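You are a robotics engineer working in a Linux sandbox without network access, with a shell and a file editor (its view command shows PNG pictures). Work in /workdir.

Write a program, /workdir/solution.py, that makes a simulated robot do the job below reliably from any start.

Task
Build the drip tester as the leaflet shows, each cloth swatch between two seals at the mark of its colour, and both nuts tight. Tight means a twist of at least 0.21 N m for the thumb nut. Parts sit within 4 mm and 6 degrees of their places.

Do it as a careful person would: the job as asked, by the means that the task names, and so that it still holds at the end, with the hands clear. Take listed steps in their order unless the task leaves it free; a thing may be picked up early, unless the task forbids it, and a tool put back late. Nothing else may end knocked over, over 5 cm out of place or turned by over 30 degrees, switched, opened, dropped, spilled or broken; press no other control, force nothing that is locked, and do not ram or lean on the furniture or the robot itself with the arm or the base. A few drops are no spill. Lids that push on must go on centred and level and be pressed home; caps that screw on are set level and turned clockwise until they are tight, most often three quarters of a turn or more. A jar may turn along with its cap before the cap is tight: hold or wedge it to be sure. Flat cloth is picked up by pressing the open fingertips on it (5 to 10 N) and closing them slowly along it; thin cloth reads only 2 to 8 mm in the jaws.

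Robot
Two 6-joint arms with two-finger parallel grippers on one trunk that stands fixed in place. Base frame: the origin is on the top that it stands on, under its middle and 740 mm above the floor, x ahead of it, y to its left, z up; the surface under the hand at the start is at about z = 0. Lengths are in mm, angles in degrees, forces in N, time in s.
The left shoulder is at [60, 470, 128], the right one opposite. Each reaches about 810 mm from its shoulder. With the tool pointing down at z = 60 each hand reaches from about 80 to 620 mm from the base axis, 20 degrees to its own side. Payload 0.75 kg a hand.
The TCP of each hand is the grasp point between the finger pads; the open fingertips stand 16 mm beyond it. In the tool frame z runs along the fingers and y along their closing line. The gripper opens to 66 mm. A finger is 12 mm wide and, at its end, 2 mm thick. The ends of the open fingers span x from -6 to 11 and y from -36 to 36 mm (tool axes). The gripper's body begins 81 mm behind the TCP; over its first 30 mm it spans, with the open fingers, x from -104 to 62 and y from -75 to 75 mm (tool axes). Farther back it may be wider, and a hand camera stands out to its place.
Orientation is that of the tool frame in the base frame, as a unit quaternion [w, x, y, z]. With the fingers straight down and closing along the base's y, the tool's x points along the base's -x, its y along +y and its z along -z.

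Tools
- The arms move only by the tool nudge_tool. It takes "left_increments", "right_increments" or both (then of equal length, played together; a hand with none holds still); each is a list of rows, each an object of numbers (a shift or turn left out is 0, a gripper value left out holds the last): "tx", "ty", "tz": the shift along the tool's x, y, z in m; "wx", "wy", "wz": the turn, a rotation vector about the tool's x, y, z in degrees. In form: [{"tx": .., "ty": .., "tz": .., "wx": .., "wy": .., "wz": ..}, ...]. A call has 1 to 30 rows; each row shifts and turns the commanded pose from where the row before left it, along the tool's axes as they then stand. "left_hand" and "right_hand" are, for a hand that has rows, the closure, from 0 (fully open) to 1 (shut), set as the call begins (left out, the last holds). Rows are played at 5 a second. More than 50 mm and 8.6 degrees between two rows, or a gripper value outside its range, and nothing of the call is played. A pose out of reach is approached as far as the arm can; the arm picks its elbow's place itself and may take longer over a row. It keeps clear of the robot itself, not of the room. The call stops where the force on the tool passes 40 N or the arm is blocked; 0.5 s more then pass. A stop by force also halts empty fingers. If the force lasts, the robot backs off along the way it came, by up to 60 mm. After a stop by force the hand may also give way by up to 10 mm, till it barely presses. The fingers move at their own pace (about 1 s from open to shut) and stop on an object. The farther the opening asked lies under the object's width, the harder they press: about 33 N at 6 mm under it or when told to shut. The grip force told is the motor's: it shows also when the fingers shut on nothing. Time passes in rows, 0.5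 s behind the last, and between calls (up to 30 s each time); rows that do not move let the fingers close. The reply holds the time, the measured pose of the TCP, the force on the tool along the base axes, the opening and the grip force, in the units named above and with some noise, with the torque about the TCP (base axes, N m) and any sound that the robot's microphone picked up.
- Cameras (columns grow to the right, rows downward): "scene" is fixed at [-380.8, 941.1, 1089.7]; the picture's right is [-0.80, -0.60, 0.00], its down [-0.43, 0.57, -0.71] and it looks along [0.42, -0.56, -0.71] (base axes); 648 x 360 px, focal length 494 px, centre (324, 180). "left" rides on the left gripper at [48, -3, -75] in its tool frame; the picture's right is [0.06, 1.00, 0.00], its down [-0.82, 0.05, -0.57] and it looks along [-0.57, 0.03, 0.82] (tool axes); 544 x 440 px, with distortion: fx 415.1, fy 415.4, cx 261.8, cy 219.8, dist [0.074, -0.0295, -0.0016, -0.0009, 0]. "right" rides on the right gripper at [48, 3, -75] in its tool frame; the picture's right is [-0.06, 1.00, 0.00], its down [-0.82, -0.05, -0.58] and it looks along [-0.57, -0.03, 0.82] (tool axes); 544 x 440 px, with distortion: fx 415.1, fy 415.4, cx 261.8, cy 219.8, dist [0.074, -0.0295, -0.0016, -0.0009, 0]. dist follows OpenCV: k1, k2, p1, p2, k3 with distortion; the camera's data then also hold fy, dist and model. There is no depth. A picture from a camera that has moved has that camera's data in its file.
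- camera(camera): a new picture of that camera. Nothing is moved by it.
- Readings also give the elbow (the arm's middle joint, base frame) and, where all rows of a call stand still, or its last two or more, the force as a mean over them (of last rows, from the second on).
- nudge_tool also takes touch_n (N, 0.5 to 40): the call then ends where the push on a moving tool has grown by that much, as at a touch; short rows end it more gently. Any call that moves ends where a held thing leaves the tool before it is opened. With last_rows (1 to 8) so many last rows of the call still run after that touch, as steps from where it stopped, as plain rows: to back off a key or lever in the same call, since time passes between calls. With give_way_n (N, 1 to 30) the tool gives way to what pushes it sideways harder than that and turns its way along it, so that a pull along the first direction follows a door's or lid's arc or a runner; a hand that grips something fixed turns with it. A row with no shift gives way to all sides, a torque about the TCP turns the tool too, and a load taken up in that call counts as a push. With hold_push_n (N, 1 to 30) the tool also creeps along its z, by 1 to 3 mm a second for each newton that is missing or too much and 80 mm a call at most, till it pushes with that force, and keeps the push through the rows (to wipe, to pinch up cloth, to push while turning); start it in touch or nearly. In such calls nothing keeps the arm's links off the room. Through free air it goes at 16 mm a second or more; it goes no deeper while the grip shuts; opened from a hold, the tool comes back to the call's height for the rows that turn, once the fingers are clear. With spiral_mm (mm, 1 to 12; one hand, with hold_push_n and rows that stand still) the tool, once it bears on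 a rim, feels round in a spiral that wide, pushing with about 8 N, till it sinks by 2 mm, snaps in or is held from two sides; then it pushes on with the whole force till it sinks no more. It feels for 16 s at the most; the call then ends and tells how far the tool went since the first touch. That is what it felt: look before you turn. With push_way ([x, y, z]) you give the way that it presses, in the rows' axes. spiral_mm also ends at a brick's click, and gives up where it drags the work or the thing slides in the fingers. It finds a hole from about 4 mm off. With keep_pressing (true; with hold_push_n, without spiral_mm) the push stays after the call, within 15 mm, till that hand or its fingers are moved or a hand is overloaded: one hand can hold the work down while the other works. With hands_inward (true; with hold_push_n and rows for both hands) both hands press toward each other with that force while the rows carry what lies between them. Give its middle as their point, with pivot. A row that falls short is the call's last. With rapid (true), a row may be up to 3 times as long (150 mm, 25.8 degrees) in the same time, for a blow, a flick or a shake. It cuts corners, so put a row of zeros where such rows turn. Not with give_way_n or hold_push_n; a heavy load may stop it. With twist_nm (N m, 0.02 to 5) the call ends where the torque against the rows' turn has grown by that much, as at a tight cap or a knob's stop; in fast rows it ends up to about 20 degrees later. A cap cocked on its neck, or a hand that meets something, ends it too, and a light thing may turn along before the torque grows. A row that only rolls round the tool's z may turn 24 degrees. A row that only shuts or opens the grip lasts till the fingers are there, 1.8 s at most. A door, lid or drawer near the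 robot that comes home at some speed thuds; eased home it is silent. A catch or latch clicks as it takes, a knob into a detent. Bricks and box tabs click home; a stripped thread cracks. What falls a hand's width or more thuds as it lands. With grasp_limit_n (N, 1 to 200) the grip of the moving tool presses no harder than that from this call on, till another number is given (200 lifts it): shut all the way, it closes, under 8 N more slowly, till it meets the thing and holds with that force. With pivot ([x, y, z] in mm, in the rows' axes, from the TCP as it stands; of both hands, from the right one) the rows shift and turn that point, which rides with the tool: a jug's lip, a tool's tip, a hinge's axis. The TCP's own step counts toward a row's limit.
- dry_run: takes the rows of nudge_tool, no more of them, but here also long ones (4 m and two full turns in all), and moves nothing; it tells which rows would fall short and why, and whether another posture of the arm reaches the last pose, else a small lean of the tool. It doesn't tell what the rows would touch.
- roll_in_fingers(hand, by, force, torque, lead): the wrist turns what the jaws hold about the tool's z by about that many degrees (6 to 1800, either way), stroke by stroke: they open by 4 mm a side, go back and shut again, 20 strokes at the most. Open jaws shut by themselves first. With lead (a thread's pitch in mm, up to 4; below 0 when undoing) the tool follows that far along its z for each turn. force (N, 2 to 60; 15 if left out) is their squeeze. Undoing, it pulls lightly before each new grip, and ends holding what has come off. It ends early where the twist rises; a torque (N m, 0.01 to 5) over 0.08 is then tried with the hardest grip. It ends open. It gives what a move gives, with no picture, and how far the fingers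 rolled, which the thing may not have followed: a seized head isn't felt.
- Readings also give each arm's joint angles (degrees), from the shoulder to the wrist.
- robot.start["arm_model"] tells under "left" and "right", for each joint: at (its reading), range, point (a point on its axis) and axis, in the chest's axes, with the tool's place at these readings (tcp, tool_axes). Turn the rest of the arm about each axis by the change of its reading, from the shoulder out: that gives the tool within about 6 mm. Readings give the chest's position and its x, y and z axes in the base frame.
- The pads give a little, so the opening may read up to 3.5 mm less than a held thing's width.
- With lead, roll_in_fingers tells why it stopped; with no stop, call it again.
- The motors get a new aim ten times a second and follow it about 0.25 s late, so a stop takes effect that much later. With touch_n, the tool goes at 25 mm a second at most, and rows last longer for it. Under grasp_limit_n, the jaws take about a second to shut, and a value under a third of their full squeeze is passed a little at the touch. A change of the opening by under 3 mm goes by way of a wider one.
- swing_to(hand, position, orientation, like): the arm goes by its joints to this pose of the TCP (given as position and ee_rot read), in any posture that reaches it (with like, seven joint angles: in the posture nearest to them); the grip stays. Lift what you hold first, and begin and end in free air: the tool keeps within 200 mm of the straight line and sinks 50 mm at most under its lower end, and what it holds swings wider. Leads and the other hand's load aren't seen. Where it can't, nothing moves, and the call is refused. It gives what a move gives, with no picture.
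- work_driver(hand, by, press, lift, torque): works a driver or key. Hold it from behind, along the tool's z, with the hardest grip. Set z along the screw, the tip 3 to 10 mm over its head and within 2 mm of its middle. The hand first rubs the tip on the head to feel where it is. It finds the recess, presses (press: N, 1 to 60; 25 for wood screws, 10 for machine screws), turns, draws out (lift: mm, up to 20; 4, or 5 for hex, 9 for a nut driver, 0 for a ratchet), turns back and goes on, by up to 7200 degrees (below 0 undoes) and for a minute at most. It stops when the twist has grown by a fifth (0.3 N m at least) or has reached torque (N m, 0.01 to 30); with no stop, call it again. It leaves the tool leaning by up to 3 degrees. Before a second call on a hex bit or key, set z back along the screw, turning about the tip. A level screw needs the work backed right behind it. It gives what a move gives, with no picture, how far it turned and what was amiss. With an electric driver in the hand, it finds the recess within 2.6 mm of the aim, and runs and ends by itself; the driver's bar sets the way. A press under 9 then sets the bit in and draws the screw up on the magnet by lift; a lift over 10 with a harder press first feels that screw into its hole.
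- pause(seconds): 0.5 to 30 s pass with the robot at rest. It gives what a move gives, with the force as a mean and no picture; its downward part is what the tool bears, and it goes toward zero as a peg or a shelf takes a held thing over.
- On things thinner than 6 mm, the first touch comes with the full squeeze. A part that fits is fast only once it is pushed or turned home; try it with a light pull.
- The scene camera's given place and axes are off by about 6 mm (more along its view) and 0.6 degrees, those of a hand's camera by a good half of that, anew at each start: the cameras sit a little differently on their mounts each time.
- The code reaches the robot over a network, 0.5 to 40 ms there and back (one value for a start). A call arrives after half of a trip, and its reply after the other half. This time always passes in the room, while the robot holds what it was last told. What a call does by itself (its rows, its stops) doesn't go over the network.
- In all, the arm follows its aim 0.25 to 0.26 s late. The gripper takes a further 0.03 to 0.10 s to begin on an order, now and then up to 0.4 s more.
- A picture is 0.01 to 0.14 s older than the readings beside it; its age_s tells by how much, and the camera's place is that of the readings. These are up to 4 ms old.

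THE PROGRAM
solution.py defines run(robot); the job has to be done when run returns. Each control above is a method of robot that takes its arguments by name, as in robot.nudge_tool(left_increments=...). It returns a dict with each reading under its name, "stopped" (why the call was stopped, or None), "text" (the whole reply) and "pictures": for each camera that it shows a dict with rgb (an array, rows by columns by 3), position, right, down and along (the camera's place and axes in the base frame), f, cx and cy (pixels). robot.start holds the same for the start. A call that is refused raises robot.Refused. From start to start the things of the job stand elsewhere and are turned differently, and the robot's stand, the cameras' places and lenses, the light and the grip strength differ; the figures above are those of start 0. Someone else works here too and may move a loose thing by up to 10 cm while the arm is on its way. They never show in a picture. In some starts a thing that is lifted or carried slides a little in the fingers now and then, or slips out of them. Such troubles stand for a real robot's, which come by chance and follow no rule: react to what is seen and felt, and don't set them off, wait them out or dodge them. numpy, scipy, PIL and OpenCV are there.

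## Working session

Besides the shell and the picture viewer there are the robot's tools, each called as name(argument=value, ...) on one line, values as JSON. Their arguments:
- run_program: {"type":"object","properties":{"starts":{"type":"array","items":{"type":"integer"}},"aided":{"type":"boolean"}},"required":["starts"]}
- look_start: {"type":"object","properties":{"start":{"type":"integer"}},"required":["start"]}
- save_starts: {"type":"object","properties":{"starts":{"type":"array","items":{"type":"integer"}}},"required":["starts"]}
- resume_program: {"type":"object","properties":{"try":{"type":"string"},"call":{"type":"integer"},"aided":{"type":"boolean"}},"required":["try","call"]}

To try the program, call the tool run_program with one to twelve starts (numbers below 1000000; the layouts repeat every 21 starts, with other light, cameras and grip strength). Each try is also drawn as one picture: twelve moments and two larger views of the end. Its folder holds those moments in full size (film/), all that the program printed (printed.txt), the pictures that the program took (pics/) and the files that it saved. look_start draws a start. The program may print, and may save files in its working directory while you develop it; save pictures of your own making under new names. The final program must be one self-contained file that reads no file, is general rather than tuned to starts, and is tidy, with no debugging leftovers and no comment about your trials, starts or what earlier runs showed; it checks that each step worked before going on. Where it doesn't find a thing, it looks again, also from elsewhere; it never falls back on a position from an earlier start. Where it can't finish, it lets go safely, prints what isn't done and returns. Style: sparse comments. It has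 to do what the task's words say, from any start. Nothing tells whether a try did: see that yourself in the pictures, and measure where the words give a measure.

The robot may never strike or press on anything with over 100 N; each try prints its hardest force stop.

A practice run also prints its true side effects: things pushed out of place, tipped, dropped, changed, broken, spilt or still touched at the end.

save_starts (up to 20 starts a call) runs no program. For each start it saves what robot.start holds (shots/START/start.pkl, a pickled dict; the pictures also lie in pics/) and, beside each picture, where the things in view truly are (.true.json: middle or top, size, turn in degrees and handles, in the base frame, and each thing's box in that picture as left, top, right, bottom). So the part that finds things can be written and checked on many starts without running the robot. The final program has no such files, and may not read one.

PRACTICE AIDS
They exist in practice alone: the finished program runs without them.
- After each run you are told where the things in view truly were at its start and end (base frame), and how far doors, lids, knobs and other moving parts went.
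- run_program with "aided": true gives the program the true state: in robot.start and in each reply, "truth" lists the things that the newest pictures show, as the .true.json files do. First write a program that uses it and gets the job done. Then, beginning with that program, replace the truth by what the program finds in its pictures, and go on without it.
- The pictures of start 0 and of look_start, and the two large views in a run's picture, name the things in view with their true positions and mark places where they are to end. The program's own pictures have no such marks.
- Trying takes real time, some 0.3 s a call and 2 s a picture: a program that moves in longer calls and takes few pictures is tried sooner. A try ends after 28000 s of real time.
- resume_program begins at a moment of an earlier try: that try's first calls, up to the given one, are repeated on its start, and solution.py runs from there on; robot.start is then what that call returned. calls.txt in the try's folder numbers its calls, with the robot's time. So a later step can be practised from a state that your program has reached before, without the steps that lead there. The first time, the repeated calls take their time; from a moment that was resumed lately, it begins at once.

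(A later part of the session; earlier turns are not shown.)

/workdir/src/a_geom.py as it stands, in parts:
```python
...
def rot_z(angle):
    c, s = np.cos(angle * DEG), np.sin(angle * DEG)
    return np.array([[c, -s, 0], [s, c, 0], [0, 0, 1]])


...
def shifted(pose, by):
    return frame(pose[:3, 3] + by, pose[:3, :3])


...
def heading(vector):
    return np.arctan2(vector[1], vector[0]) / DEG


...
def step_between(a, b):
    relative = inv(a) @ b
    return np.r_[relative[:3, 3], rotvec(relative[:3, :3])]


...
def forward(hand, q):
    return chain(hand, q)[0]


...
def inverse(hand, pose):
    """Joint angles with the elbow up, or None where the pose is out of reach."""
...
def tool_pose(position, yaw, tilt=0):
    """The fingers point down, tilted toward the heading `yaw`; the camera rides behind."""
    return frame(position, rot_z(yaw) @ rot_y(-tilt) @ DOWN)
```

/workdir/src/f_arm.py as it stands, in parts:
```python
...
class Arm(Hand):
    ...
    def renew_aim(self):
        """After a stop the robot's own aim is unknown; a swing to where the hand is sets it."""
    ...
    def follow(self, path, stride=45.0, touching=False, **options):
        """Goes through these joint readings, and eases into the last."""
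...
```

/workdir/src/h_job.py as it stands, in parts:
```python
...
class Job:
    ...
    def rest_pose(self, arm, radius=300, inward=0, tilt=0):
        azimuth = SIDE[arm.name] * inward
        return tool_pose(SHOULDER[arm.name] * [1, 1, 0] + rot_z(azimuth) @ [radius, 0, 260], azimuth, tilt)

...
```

View /workdir/tmp/m.png

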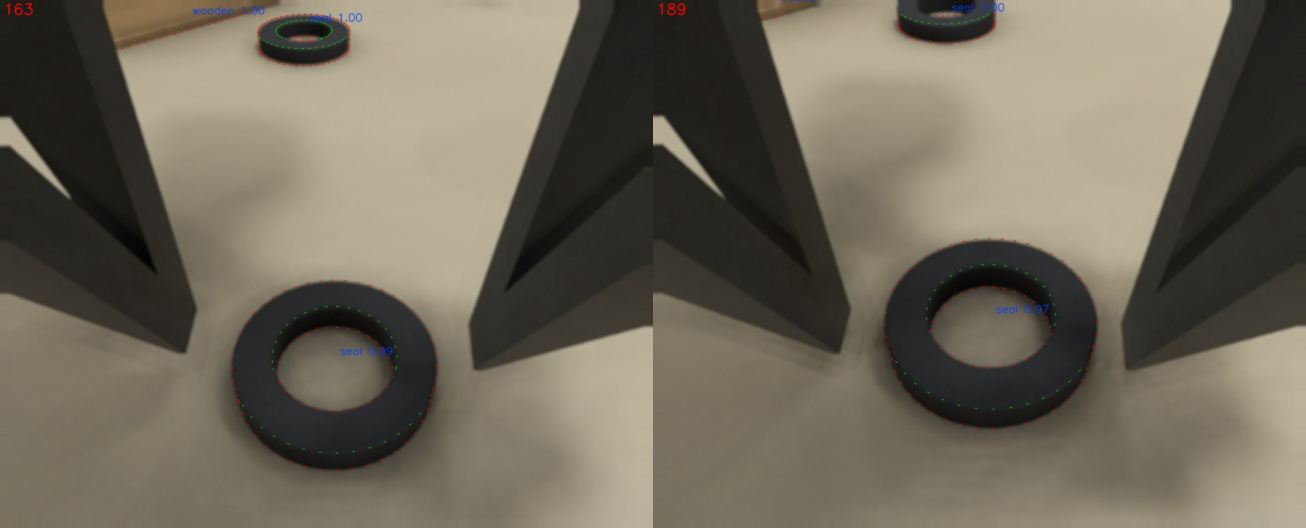

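```bash
cd /workdir/dev; cat > x1.py <<'E'
arm=job.arms[0]; arm.renew_aim(); arm.follow([inverse('left',job.rest_pose(arm))]); 
b=job.arms[1]; b.renew_aim(); b.follow([inverse('right',job.rest_pose(b))])
cur=forward('left',arm.aim); res=[]
def ask(T):
    mid=shifted(T,[0,0,0]); q=inverse('left',T)
    if q is None: return None
    poses=[forward('left',x) for x in np.linspace(arm.aim,q,4)]
    rows=[dict(zip(("tx","ty","tz","wx","wy","wz"),(step_between(a,c)*np.repeat([1e-3,1],3)).tolist())) for a,c in zip(poses,poses[1:])]
    r=robot.dry_run(left_increments=rows); res.append((T,r['text'])); return r['text']
good=ask(tool_pose([360,400,100],0,0)); log(good); log(ask(tool_pose([190,470,20],0,0)))
for az in (0,-45,-90,60):
  for z in (18,60,140):
    for tilt,turn in ((0,0),(10,0),(25,0),(0,90),(0,170),(20,90),(-20,0),(20,170)):
        if az in(-90,60) and (z!=18 or turn): continue
        lo,hi=70,300; why=''
        for i in range(6):
            r=(lo+hi)/2; t=ask(tool_pose(SHOULDER['left']*[1,1,0]+rot_z(az)@[r,0,z],az+turn,tilt))
            if t is not None and 'short' not in t.replace('no row would fall short','') or t==good: hi=r
            else: lo=r; why=t
        log(az,z,tilt,turn,round(hi),'' if why and 'body' in why else str(why)[:60])
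for y in (60,0):
    for tilt in (0,20):
        lo,hi=0,200
        for i in range(5):
            r=(lo+hi)/2; p=np.array([r,y,30]); t=ask(tool_pose(p,heading(p-SHOULDER['left']),tilt))
            if t==good: hi=r
            else: lo=r; why=t
        log('pole',y,tilt,round(hi),str(why)[:90])
pickle.dump(res,open('dry.pkl','wb'))
E
echo '{"exec":"/workdir/dev/x1.py"}' > cfg.json
```

```text
(no output)
```

run_program(starts=[9], aided=true)

```text
start 9: the program ran to its end; ended at 7 s after 352 calls; force stops 0; side effects: none; picture: runs/011_start9/film.png
truly, at the start (base frame, mm): drip tester base middle [211.0, -88.0, 63.0], turned -105.0 degrees; white lower plate middle [429.0, 41.0, 17.0], turned -91.0 degrees; teal upper plate middle [428.0, -235.0, 14.0], turned -87.0 degrees; tube yoke middle [524.0, -447.0, 9.0], turned 44.0 degrees; drip cup middle [241.0, 114.0, 18.0], turned -70.0 degrees; spacer sleeve middle [276.0, 221.0, 25.0], turned -23.0 degrees; rubber seal middle [342.0, 4.0, 4.0], turned 95.0 degrees; rubber seal middle [341.0, 237.0, 4.0], turned -116.0 degrees; blue swatch hoop middle [79.0, -290.0, 4.0], turned -56.0 degrees; water tube middle [269.0, -566.0, 60.0], turned 120.0 degrees; funnel middle [136.0, 218.0, 28.0], turned -47.0 degrees; drip cup middle [432.0, 399.0, 18.0], turned 113.0 degrees; spacer sleeve middle [143.0, 136.0, 25.0], turned -108.0 degrees; rubber seal middle [338.0, 100.0, 4.0], turned -91.0 degrees; rubber seal middle [193.0, 351.0, 4.0], turned 152.0 degrees; orange swatch hoop middle [273.0, -288.0, 4.0], turned -68.0 degrees
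truly, at the end (base frame, mm): drip tester base middle [211.0, -88.0, 63.0], turned -105.0 degrees; white lower plate middle [429.0, 41.0, 17.0], turned -91.0 degrees; teal upper plate middle [428.0, -235.0, 14.0], turned -87.0 degrees; tube yoke middle [524.0, -447.0, 9.0], turned 44.0 degrees; drip cup middle [241.0, 114.0, 18.0], turned -70.0 degrees; spacer sleeve middle [276.0, 221.0, 25.0], turned -23.0 degrees; rubber seal middle [342.0, 4.0, 4.0], turned 95.0 degrees; rubber seal middle [341.0, 237.0, 4.0], turned -116.0 degrees; blue swatch hoop middle [79.0, -290.0, 4.0], turned -56.0 degrees; water tube middle [269.0, -566.0, 60.0], turned 120.0 degrees; funnel middle [136.0, 218.0, 28.0], turned -47.0 degrees; drip cup middle [432.0, 399.0, 18.0], turned 113.0 degrees; spacer sleeve middle [143.0, 136.0, 25.0], turned -108.0 degrees; rubber seal middle [338.0, 100.0, 4.0], turned -91.0 degrees; rubber seal middle [193.0, 351.0, 4.0], turned 152.0 degrees; orange swatch hoop middle [273.0, -288.0, 4.0], turned -68.0 degrees
calls 353 real 64
```

```bash
cd /workdir; cut -c6-260 runs/011_start9/trace.txt | paste -sd';' | cut -c1-3500
```

```text
every row is in reach;left hand would fall short: row 3 (row 3: the arm would meet the robot's body; short by 10.0 mm and 0.0 degrees; no clear posture reaches the last pose from here; it does with the tool turned by [-11.0, 11.0, 0.0] degrees about the base axes);0 18 0 0 138 ;0 18 10 0 178 ;0 18 25 0 199 ;0 18 0 90 171 ;0 18 0 170 156 ;0 18 20 90 181 ;0 18 -20 0 120 ;0 18 20 170 142 None;0 60 0 0 128 ;0 60 10 0 131 ;0 60 25 0 149 ;0 60 0 90 163 ;0 60 0 170 131 ;0 60 20 90 163 ;0 60 -20 0 124 ;0 60 20 170 124 ;0 140 0 0 74 ;0 140 10 0 74 ;0 140 25 0 88 None;0 140 0 90 74 ;0 140 0 170 74 ;0 140 20 90 95 ;0 140 -20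 0 74 ;0 140 20 170 74 ;-45 18 0 0 138 ;-45 18 10 0 189 ;-45 18 25 0 210 ;-45 18 0 90 178 ;-45 18 0 170 156 ;-45 18 20 90 178 ;-45 18 -20 0 120 ;-45 18 20 170 142 None;-45 60 0 0 128 ;-45 60 10 0 131 ;-45 60 25 0 149 ;-45 60 0 90 171 ;-45 60 0 170 131 ;-45 60 20 90 167 ;-45 60 -20 0 128 ;-45 60 20 170 120 ;-45 140 0 0 74 ;-45 140 10 0 74 ;-45 140 25 0 88 None;-45 140 0 90 74 ;-45 140 0 170 74 ;-45 140 20 90 95 ;-45 140 -20 0 74 ;-45 140 20 170 74 ;-90 18 0 0 135 ;-90 18 10 0 185 ;-90 18 25 0 203 ;-90 18 -20 0 120 ;60 18 0 0 138 ;60 18 10 0 181 ;60 18 25 0 203 ;60 18 -20 0 120 ;pole 60 0 75 left hand would fall short: row 3 (row 3: the arm would meet the robot's body; short by 4.;pole 60 20 25 left hand would fall short: row 3 (row 3: the arm would meet the robot's body; short by 7.;pole 0 0 100 left hand would fall short: row 3 (row 3: the arm would meet the robot's body; short by 7.;pole 0 20 100 left hand would fall short: row 3 (row 3: the arm would meet the robot's body; short by 9.;END t=4 real=64
```

```bash
cd /workdir; wc -l src/*.py dev/*.py; cat dev/cfg.json; cat src/a_geom.py src/b_shapes.py src/c_parts.py
```

```text
   165 src/a_geom.py
   155 src/b_shapes.py
   105 src/c_parts.py
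   324 src/d_vision.py
   271 src/e_world.py
   140 src/f_arm.py
   164 src/g_plan.py
   265 src/h_job.py
    60 dev/boot.py
    12 dev/crop.py
    56 dev/e2.py
    37 dev/e3.py
    28 dev/ex.py
    65 dev/harness.py
    20 dev/k1.py
    16 dev/k2.py
    15 dev/k3.py
    13 dev/k4.py
    51 dev/kin.py
    27 dev/lib.py
    18 dev/logs.py
     5 dev/ov.py
    30 dev/p1.py
    35 dev/pm.py
     1 dev/pm_extra.py
    16 dev/rec.py
    10 dev/show.py
     9 dev/t1.py
    19 dev/t10.py
    25 dev/t11.py
    12 dev/t12.py
    20 dev/t13.py
    11 dev/t2.py
    57 dev/t3.py
    40 dev/t4.py
    56 dev/t5.py
    66 dev/t6.py
    17 dev/t7.py
    18 dev/t8.py
    18 dev/t9.py
    17 dev/v1.py
    14 dev/v10.py
    35 dev/v2.py
    22 dev/v3.py
    27 dev/v4.py
    42 dev/v5.py
    18 dev/v6.py
     9 dev/v7.py
    14 dev/v8.py
    20 dev/v9.py
    29 dev/x1.py
  2719 total
{"exec":"/workdir/dev/x1.py"}
"""Builds the drip tester with two arms, guided by the hand cameras.

Lengths are in mm and angles in degrees; poses are 4x4 matrices in the base frame.
"""
import collections
import copy
import itertools

import cv2
import numpy as np
from numpy.linalg import inv, norm
from scipy.linalg import block_diag
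from scipy.spatial import ConvexHull
from scipy.spatial.transform import Rotation

# ---------------------------------------------------------------- geometry

DEG = np.pi / 180
UP = np.array([0.0, 0.0, 1.0])


def rot_x(angle):
    c, s = np.cos(angle * DEG), np.sin(angle * DEG)
    return np.array([[1, 0, 0], [0, c, -s], [0, s, c]])


def rot_y(angle):
    c, s = np.cos(angle * DEG), np.sin(angle * DEG)
    return np.array([[c, 0, s], [0, 1, 0], [-s, 0, c]])


def rot_z(angle):
    c, s = np.cos(angle * DEG), np.sin(angle * DEG)
    return np.array([[c, -s, 0], [s, c, 0], [0, 0, 1]])


def frame(position=(0, 0, 0), rotation=np.eye(3)):
    pose = np.eye(4)
    pose[:3, :3], pose[:3, 3] = rotation, position
    return pose


def shifted(pose, by):
    return frame(pose[:3, 3] + by, pose[:3, :3])


def apply(pose, points):
    return np.asarray(points) @ pose[:3, :3].T + pose[:3, 3]


def rotvec(rotation):
    return Rotation.from_matrix(rotation).as_rotvec(degrees=True)


def from_rotvec(vector):
    return Rotation.from_rotvec(vector, degrees=True).as_matrix()


def heading(vector):
    return np.arctan2(vector[1], vector[0]) / DEG


def wrap(angle):
    return (angle + 180) % 360 - 180


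def angle_between(a, b):
    return np.arctan2(norm(np.cross(a, b)), np.dot(a, b)) / DEG


def stepped(pose, step):
    """The pose shifted along and turned about its own axes."""
    return pose @ frame(step[:3], from_rotvec(step[3:]))


def step_between(a, b):
    relative = inv(a) @ b
    return np.r_[relative[:3, 3], rotvec(relative[:3, :3])]


def sphere(points):
    centre = (points.min(0) + points.max(0)) / 2
    return centre, norm(points - centre, axis=1).max()


def hull(points):
    return np.unique(ConvexHull(points).equations.round(6), axis=0)


def outside(planes, points):
    """How far each point lies outside a convex body, at the least."""
    return (planes[:, :3] @ points.T + planes[:, 3:]).max(0)


def twists(pose):
    """Columns: the motion (about the origin) that each entry of a step gives."""
    axes = pose[:3, :3]
    return np.block([[axes, np.cross(pose[:3, 3], axes.T).T * DEG], [np.zeros((3, 3)), axes * DEG]])


# -------------------------------------------------------------- kinematics

SIDE = {"left": -1, "right": 1}
SHOULDER = {"left": np.array([60.0, 470, 128]), "right": np.array([60.0, -470, 128])}
UPPER_ARM, FOREARM, HAND = np.array([60.0, 0, 300]), 300.0, 199.7
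JOINT_MIN = np.array([-175.0, -104, 2, -175, -105, -175])
JOINT_MAX = np.array([175.0, 70, 178, 175, 126, 175])
DOWN = np.diag([-1.0, 1, -1])


def chain(hand, q):
    """The tool's pose, the joints' axes and a point on each axis."""
    s = SIDE[hand]
    waist = rot_z(s * q[0])
    upper = waist @ rot_y(q[1])
    fore = upper @ rot_y(q[2])
    rolled = fore @ rot_z(s * q[3])
    tool = rolled @ rot_y(q[4]) @ rot_z(s * q[5])
    shoulder = SHOULDER[hand]
    elbow = shoulder + upper @ UPPER_ARM
    wrist = elbow + FOREARM * fore[:, 2]
    axes = np.array([s * UP, waist[:, 1], waist[:, 1], s * fore[:, 2], rolled[:, 1], s * tool[:, 2]])
    return frame(wrist + HAND * tool[:, 2], tool), axes, np.array([shoulder, shoulder, elbow, wrist, wrist, wrist])


def forward(hand, q):
    return chain(hand, q)[0]


def joint_twists(hand, q):
    _, axes, points = chain(hand, q)
    return np.vstack([np.cross(points, axes).T, axes.T]) * DEG


def gravity(hand, q):
    """The torque (N m) of the arm's own weight on each joint."""
    tool, axes, points = chain(hand, q)
    masses = np.array([(points[1] + points[2]) / 2, (points[2] + points[3]) / 2, apply(tool, [-10, 0, -110])])
    return np.array([axis @ np.cross(masses[first:] - point, -0.0085 * UP).sum(0)
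                     for axis, point, first in zip(axes, points, (0, 0, 1, 2, 2, 2))])


def inverse(hand, pose):
    """Joint angles with the elbow up, or None where the pose is out of reach."""
    wrist = pose[:3, 3] - HAND * pose[:3, 2] - SHOULDER[hand]
    upper, reach = norm(UPPER_ARM), norm(wrist)
    if not 60 < reach < upper + FOREARM - 1:
        return None
    crank = np.arctan2(UPPER_ARM[0], UPPER_ARM[2]) / DEG
    waist = heading(wrist)
    shoulder = (np.arccos(wrist[2] / reach)
                - np.arccos((upper**2 + reach**2 - FOREARM**2) / (2 * upper * reach))) / DEG - crank
    elbow = 180 + crank - np.arccos((upper**2 + FOREARM**2 - reach**2) / (2 * upper * FOREARM)) / DEG
    w = (rot_z(waist) @ rot_y(shoulder + elbow)).T @ pose[:3, :3]
    s = SIDE[hand]
    q = np.array([s * waist, shoulder, elbow, s * heading(w[:, 2]),
                  np.arccos(np.clip(w[2, 2], -1, 1)) / DEG, s * heading([-w[2, 0], w[2, 1]])])
    return q if np.all(q > JOINT_MIN) and np.all(q < JOINT_MAX) else None


def tool_pose(position, yaw, tilt=0):
    """The fingers point down, tilted toward the heading `yaw`; the camera rides behind."""
    return frame(position, rot_z(yaw) @ rot_y(-tilt) @ DOWN)


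# ------------------------------------------------------------------ shapes

TABLE, WHITE, BLACK, GREY, TEAL, ORANGE, BLUE, YELLOW, BRASS, GLASS, WOOD, STEEL, MIRROR, BORE, VAGUE = range(15)


def line(a, b, spacing):
    """Points along a line, and its direction."""
    a, b = np.asarray(a, float), np.asarray(b, float)
    count = max(1, round(norm(b - a) / spacing))
    return a + np.outer((np.arange(count) + 0.5) / count, b - a), np.tile((b - a) / norm(b - a), (count, 1))


def circle(x, y, radius, z, arc=0.0):
    t = np.linspace(0, 2 * np.pi, 16 + 4 * int(radius / 3), endpoint=False) + 0.01
    t = t[np.abs(np.cos(t)) >= arc]
    return np.c_[x + radius * np.cos(t), y + radius * np.sin(t), z + 0 * t], np.c_[-np.sin(t), np.cos(t), 0 * t]


class Shape:
    """Surfaces to cast rays at, samples of their edges, and a cloud of points to keep clear of."""

    def __init__(self):
        self.cones, self.discs, self.prisms = np.zeros((0, 8)), np.zeros((0, 7)), []
        self.points, self.tangents = np.zeros((0, 3)), np.zeros((0, 3))
        self.cloud, self.centre, self.radius = np.zeros((0, 3)), np.zeros(3), 0.0

    def add_edge(self, points, tangents):
        self.points = np.vstack([self.points, points])
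        self.tangents = np.vstack([self.tangents, tangents])
        self.add_cloud(points)

    def add_cloud(self, points):
        cloud = np.vstack([self.cloud, points])
        self.cloud = cloud[np.unique((cloud / 3).round(), axis=0, return_index=True)[1]]
        self.centre, self.radius = sphere(cloud)

    def lathe(self, profile, x=0.0, y=0.0, arc=0.0):
        """Rows of the profile: radius, height, material of the face up to the next row.

        With `arc`, only the sectors where |cos| of the azimuth exceeds it are there.
        """
        for (r0, z0, material), (r1, z1, _) in zip(profile, profile[1:]):
            if z0 == z1:
                self.discs = np.vstack([self.discs, [x, y, min(r0, r1), max(r0, r1), z0, arc, material]])
            else:
                self.cones = np.vstack([self.cones, [x, y, r0, z0, (r1 - r0) / (z1 - z0), z1, arc, material]])
                for radius, z in np.linspace((r0, z0), (r1, z1), int(abs(z1 - z0) / 12) + 2)[1:-1]:
                    self.add_cloud(circle(x, y, radius, z, arc)[0])
        for radius, z in dict.fromkeys(row[:2] for row in profile if row[0] > 0):
            self.add_edge(*circle(x, y, radius, z, arc))
        return self

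    def prism(self, lower, upper, material, holes=(), spacing=4.0):
        """The convex body between two loops; holes (x, y, radius) go through along z."""
        height = upper[0][2] - lower[0][2]
        for loop in (lower, upper) if height > 1 else (upper,):
            for a, b in zip(loop, np.roll(loop, 1, 0)):
                self.add_edge(*line(a, b, spacing))
        for loop in np.linspace(lower, upper, int(height / 20) + 2)[1:-1]:
            self.add_cloud(np.vstack([line(a, b, 20)[0] for a, b in zip(loop, np.roll(loop, 1, 0))]))
        if height > 20:
            for a, b in zip(lower, upper):
                self.add_edge(*line(a, b, spacing))
        self.prisms.append((hull(np.vstack([lower, upper])), holes, material))
        for x, y, radius in holes:
            self.lathe([(radius, upper[0][2], material), (radius, lower[0][2], material)], x, y)
        return self

    def slab(self, size, z0, z1, material, corner=0.0, holes=(), x=0.0, y=0.0):
        t = np.arange(3) * 45 if corner else np.zeros(1)
        loop = np.array([(rot_z(90 * k) @ [corner * np.cos(a * DEG), corner * np.sin(a * DEG), 0])
                         + [x + sx * (size[0] / 2 - corner), y + sy * (size[1] / 2 - corner), 0]
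                         for k, (sx, sy) in enumerate([(1, 1), (-1, 1), (-1, -1), (1, -1)]) for a in t])
        return self.prism(loop + z0 * UP, loop + z1 * UP, material, holes)

    def edges(self, eye):
        """The fixed edge samples and those of the round faces' outlines as seen from `eye`."""
        points, tangents = [self.points], [self.tangents]
        for x, y, r0, z0, slope, z1, arc, _ in self.cones:
            cosine = (r0 + slope * (eye[2] - z0)) / (np.hypot(eye[0] - x, eye[1] - y) + 1e-9)
            if abs(cosine) < 1 and not arc and abs(z1 - z0) > 3:
                count = int(abs(z1 - z0) / 4) + 1
                rise = (np.arange(count) + 0.5) / count * (z1 - z0)
                for sign in (-1, 1):
                    t = np.arctan2(eye[1] - y, eye[0] - x) + sign * np.arccos(cosine)
                    way = np.array([slope * np.cos(t), slope * np.sin(t), 1])
                    points.append([x + r0 * np.cos(t), y + r0 * np.sin(t), z0] + np.outer(rise, way))
                    tangents.append(np.tile(way / norm(way), (count, 1)))
        return np.vstack(points), np.vstack(tangents)

    def cast(self, eye, rays):
        """Range and material of what each ray meets first."""
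        dx, dy, dz = (rays[:, k:k + 1] for k in range(3))
        ranges, materials = [], []
        with np.errstate(all="ignore"):
            if len(self.cones):
                x, y, r0, z0, slope, z1, arc, material = self.cones.T
                ox, oy, level = eye[0] - x, eye[1] - y, r0 + slope * (eye[2] - z0)
                a = dx**2 + dy**2 - (slope * dz)**2
                b = ox * dx + oy * dy - level * slope * dz
                root = np.sqrt(b**2 - a * (ox**2 + oy**2 - level**2))
                for t in ((-b - root) / a, (-b + root) / a):
                    z = eye[2] + t * dz
                    hit = (t > 0) & ((z - z0) * (z - z1) <= 0) & (np.abs(ox + t * dx) >= arc * r0)
                    ranges.append(np.where(hit, t, np.inf))
                    materials.append(material)
            if len(self.discs):
                x, y, r0, r1, z, arc, material = self.discs.T
                t = (z - eye[2]) / dz
                px = eye[0] - x + t * dx
                r = np.hypot(px, eye[1] - y + t * dy)
                ranges.append(np.where((t > 0) & (r >= r0) & (r <= r1) & (np.abs(px) >= arc * r), t, np.inf))
                materials.append(material)
            for planes, holes, material in self.prisms:
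                rate = rays @ planes[:, :3].T + 1e-12
                t = -(planes[:, :3] @ eye + planes[:, 3]) / rate
                enter = np.where(rate < 0, t, -np.inf).max(1)
                hit = (enter > 0) & (enter < np.where(rate > 0, t, np.inf).min(1))
                for x, y, radius in holes:
                    hit &= np.hypot(eye[0] - x + enter * rays[:, 0], eye[1] - y + enter * rays[:, 1]) > radius
                ranges.append(np.where(hit, enter, np.inf)[:, None])
                materials.append([material])
        ranges = np.hstack(ranges)
        first = ranges.argmin(1)
        return ranges[np.arange(len(rays)), first], np.concatenate(materials).astype(int)[first]


def pipe(outer, inner, z0, z1, material):
    return [(r, z, material) for r, z in [(inner, z0), (outer, z0), (outer, z1), (inner, z1), (inner, z0)]]


def solid(material, *profile):
    return [(r, z, material) for r, z in profile]


def cast(scene, eye, rays):
    """Range, material and index of what each ray meets first among the (shape, pose) pairs."""
    ranges, materials, owners = np.full(len(rays), np.inf), np.full(len(rays), VAGUE), np.full(len(rays), -1)
    for index, (shape, pose) in enumerate(scene):
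        local_eye, local_rays = (eye - pose[:3, 3]) @ pose[:3, :3], rays @ pose[:3, :3]
        centre = shape.centre - local_eye
        near = np.flatnonzero(centre @ centre - np.maximum(local_rays @ centre, 0)**2 < (shape.radius + 3)**2)
        if len(near):
            found, material = shape.cast(local_eye, local_rays[near])
            first = found < ranges[near]
            ranges[near[first]], materials[near[first]], owners[near[first]] = found[first], material[first], index
    return ranges, materials, owners


def convex(corners, material):
    """A body that hides what is behind it but has no edges to fit."""
    shape = Shape()
    shape.add_cloud(corners)
    shape.prisms.append((hull(corners), (), material))
    return shape

# ------------------------------------------------------------------- parts

ENDS = (-1, 1)
OPEN = 65.9
ROD, STATION, FLOOR, ROD_TOP = 106.6, 40.0, 13.4, 127.0


def base_shape():
    shape = Shape().slab((260, 116), 0, FLOOR, GREY, 2).slab((241.6, 20.5), FLOOR, FLOOR + 0.1, WHITE, y=-44.2)
    for end, colour in zip(ENDS, (BLUE, ORANGE)):
        shape.slab((42.4, 14.4), FLOOR, FLOOR + 0.2, colour, 2, x=end * 48.3, y=-44.3)
        shape.lathe(solid(MIRROR, (4, FLOOR), (4, ROD_TOP - 1), (3, ROD_TOP), (0, ROD_TOP)), end * ROD)
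        shape.lathe(pipe(23.6, 22.1, FLOOR, FLOOR + 2.6, GREY), end * STATION)
    return shape


def pair(x, radius):
    return [(end * x, 0, radius) for end in ENDS]


def white_shape():
    shape = Shape().slab((248, 56), 0, 10, WHITE, 4, pair(STATION, 13.3) + pair(ROD, 5.7))
    for end in ENDS:
        shape.lathe(pipe(9.4, 5.7, 10, 34, WHITE), end * ROD)
        shape.lathe(pipe(27, 22.7, 10, 29.7, WHITE), end * STATION, arc=0.7)
    return shape


def teal_shape():
    shape = Shape().slab((248, 56), 0, 10, TEAL, 4, pair(STATION, 11.7) + pair(ROD, 5.6))
    for end in ENDS:
        shape.lathe(pipe(20, 16.3, 10, 28, TEAL), end * STATION)
    return shape


def yoke_shape():
    shape = Shape().slab((122, 42), 10.7, 17, GREY, 4, pair(STATION, 7.9))
    for end in ENDS:
        shape.lathe(pipe(19.3, 16, 0, 10.7, GREY), end * STATION)
    return shape


def hoop_shape(colour):
    return Shape().lathe(solid(colour, (0, 4), (18, 4), (18, 0), (22, 0), (22, 8), (18, 8), (18, 4)))


def leaflet_shape():
    corners = np.array([[-210, 0, 0], [210, 0, 0], [210, 170, 0], [-210, 170, 0]])
    return Shape().prism(corners, corners * [1, 0.02, 0] + [0, 142, 260], WHITE, spacing=8)


class Kind:
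    """What is known of a sort of thing.

    The fingers close over `width` at the height `grip`, tilted by one of `tilts` (best first) when it is
    built in. `rests` are the angles by which it may lie tipped over.
    """

    def __init__(self, name, shape, colour, count=1, width=0, grip=0, tilts=(), rests=()):
        self.name, self.shape, self.colour, self.count = name, shape, colour, count
        self.width, self.grip, self.tilts, self.rests = width, grip, tilts, rests
        self.round, self.opening = not shape.prisms, min(width + 12, OPEN)
        self.low, self.high = shape.points.min(0), shape.points.max(0)
        self.height = self.high[2]
        self.planes = hull(shape.points)

    def resting(self, tipped):
        """Its pose when it lies on the table, centred over the origin."""
        turned = frame(rotation=rot_y(tipped))
        return shifted(turned, -apply(turned, self.height / 2 * UP) * [1, 1, 0]
                       - apply(turned, self.shape.points)[:, 2].min() * UP)


BASE = Kind("base", base_shape(), GREY)
LEAFLET = Kind("leaflet", leaflet_shape(), WHITE)
BLOCK = Kind("wooden block", Shape().slab((122, 40), 0, 26, WOOD, 4, pair(STATION, 7.9)), WOOD)
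LOWER = Kind("white plate", white_shape(), WHITE, 1, 56, 6, (10, 0, 20, 30, 40))
UPPER = Kind("teal plate", teal_shape(), TEAL, 1, 56, 6, (10, 0, 20, 30, 40))
YOKE = Kind("yoke", yoke_shape(), GREY, 1, 42, 14, (20, 10, 30, 0, 40, 50))
FUNNEL = Kind("funnel", Shape().lathe(solid(YELLOW, (3, 0), (5.5, 0), (5.5, 13.5), (11.4, 13.5), (11.4, 21.5), (26, 48),
                                            (26, 56), (23, 56), (23, 48), (4, 17.5), (3, 0))),
              YELLOW, 2, 52, 52, (20, 30, 10, 40, 50), (68,))
TUBE = Kind("tube", Shape().lathe(pipe(15, 12.5, 0, 120, GLASS)), GLASS, 2, 30, 92, (0, 10, 20), (90,))
CUP = Kind("cup", Shape().lathe([(0, 0, WHITE), (20, 0, MIRROR)] + solid(WHITE, (20, 36), (17, 36), (17, 3), (0, 3))),
           WHITE, 2, 40, 26, (10, 0, 20, 30, 40), (90, 180))
SEAL = Kind("seal", Shape().lathe(pipe(22, 13.5, 0, 8, BLACK)), BLACK, 4, 44, 6, (10, 0, 20, 30))
BLUE_HOOP = Kind("blue hoop", hoop_shape(BLUE), BLUE, 1, 44, 6, (10, 0, 20, 30))
ORANGE_HOOP = Kind("orange hoop", hoop_shape(ORANGE), ORANGE, 1, 44, 6, (10, 0, 20, 30))
NUT = Kind("nut", Shape().lathe(solid(BRASS, (4.7, 0), (13.5, 0), (15, 2), (15, 14.5), (14, 15.5), (4.7, 15.5), (4.7, 0))),
           BRASS, 2, 30, 8, (0,), (90,))
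SLEEVE = Kind("sleeve", Shape().lathe([(5, 0, STEEL), (10, 0, MIRROR), (10, 50, STEEL), (5, 50, BORE), (5, 0, BORE)]),
              STEEL, 2, 20, 36, (10, 0, 20, 30), (90,))
KINDS = (BASE, LOWER, UPPER, LEAFLET, BLOCK, YOKE, FUNNEL, TUBE, CUP, SEAL, BLUE_HOOP, ORANGE_HOOP, NUT, SLEEVE)

# --------------------------------------------------------- the robot's body

ARM_FOOT = Shape().lathe(solid(VAGUE, (105, 0), (105, 15), (75, 15), (65, 100), (50, 180), (0, 180)))
POLE = Shape().lathe(solid(VAGUE, (50, 0), (50, 20), (22, 40), (22, 600), (0, 600)))
FIXTURES = [(ARM_FOOT, frame(shoulder * [1, 1, 0])) for shoulder in SHOULDER.values()] + [(POLE, frame())]
FINGER_OUTLINE = np.array([[17, 19.8, -25], [8.88, 1.67, 16], [8.88, 0.07, 16], [-1.08, 0, 16], [-15.8, 4.07, -25]])
FINGER_ROOT = [[22, 30.7, -50], [-24.6, 6.5, -50], [24, 5, -50], [-20, 70, -50], [15, 70, -50]]
FINGERS = {side: convex(np.vstack([FINGER_OUTLINE[1:4], FINGER_ROOT]) * [1, side, 1], VAGUE) for side in ENDS}
MOUNT = {hand: frame([48, 3 * s, -74.5], rot_z(3.45 * s) @ rot_y(-35.1) @ rot_z(90)) for hand, s in SIDE.items()}
```

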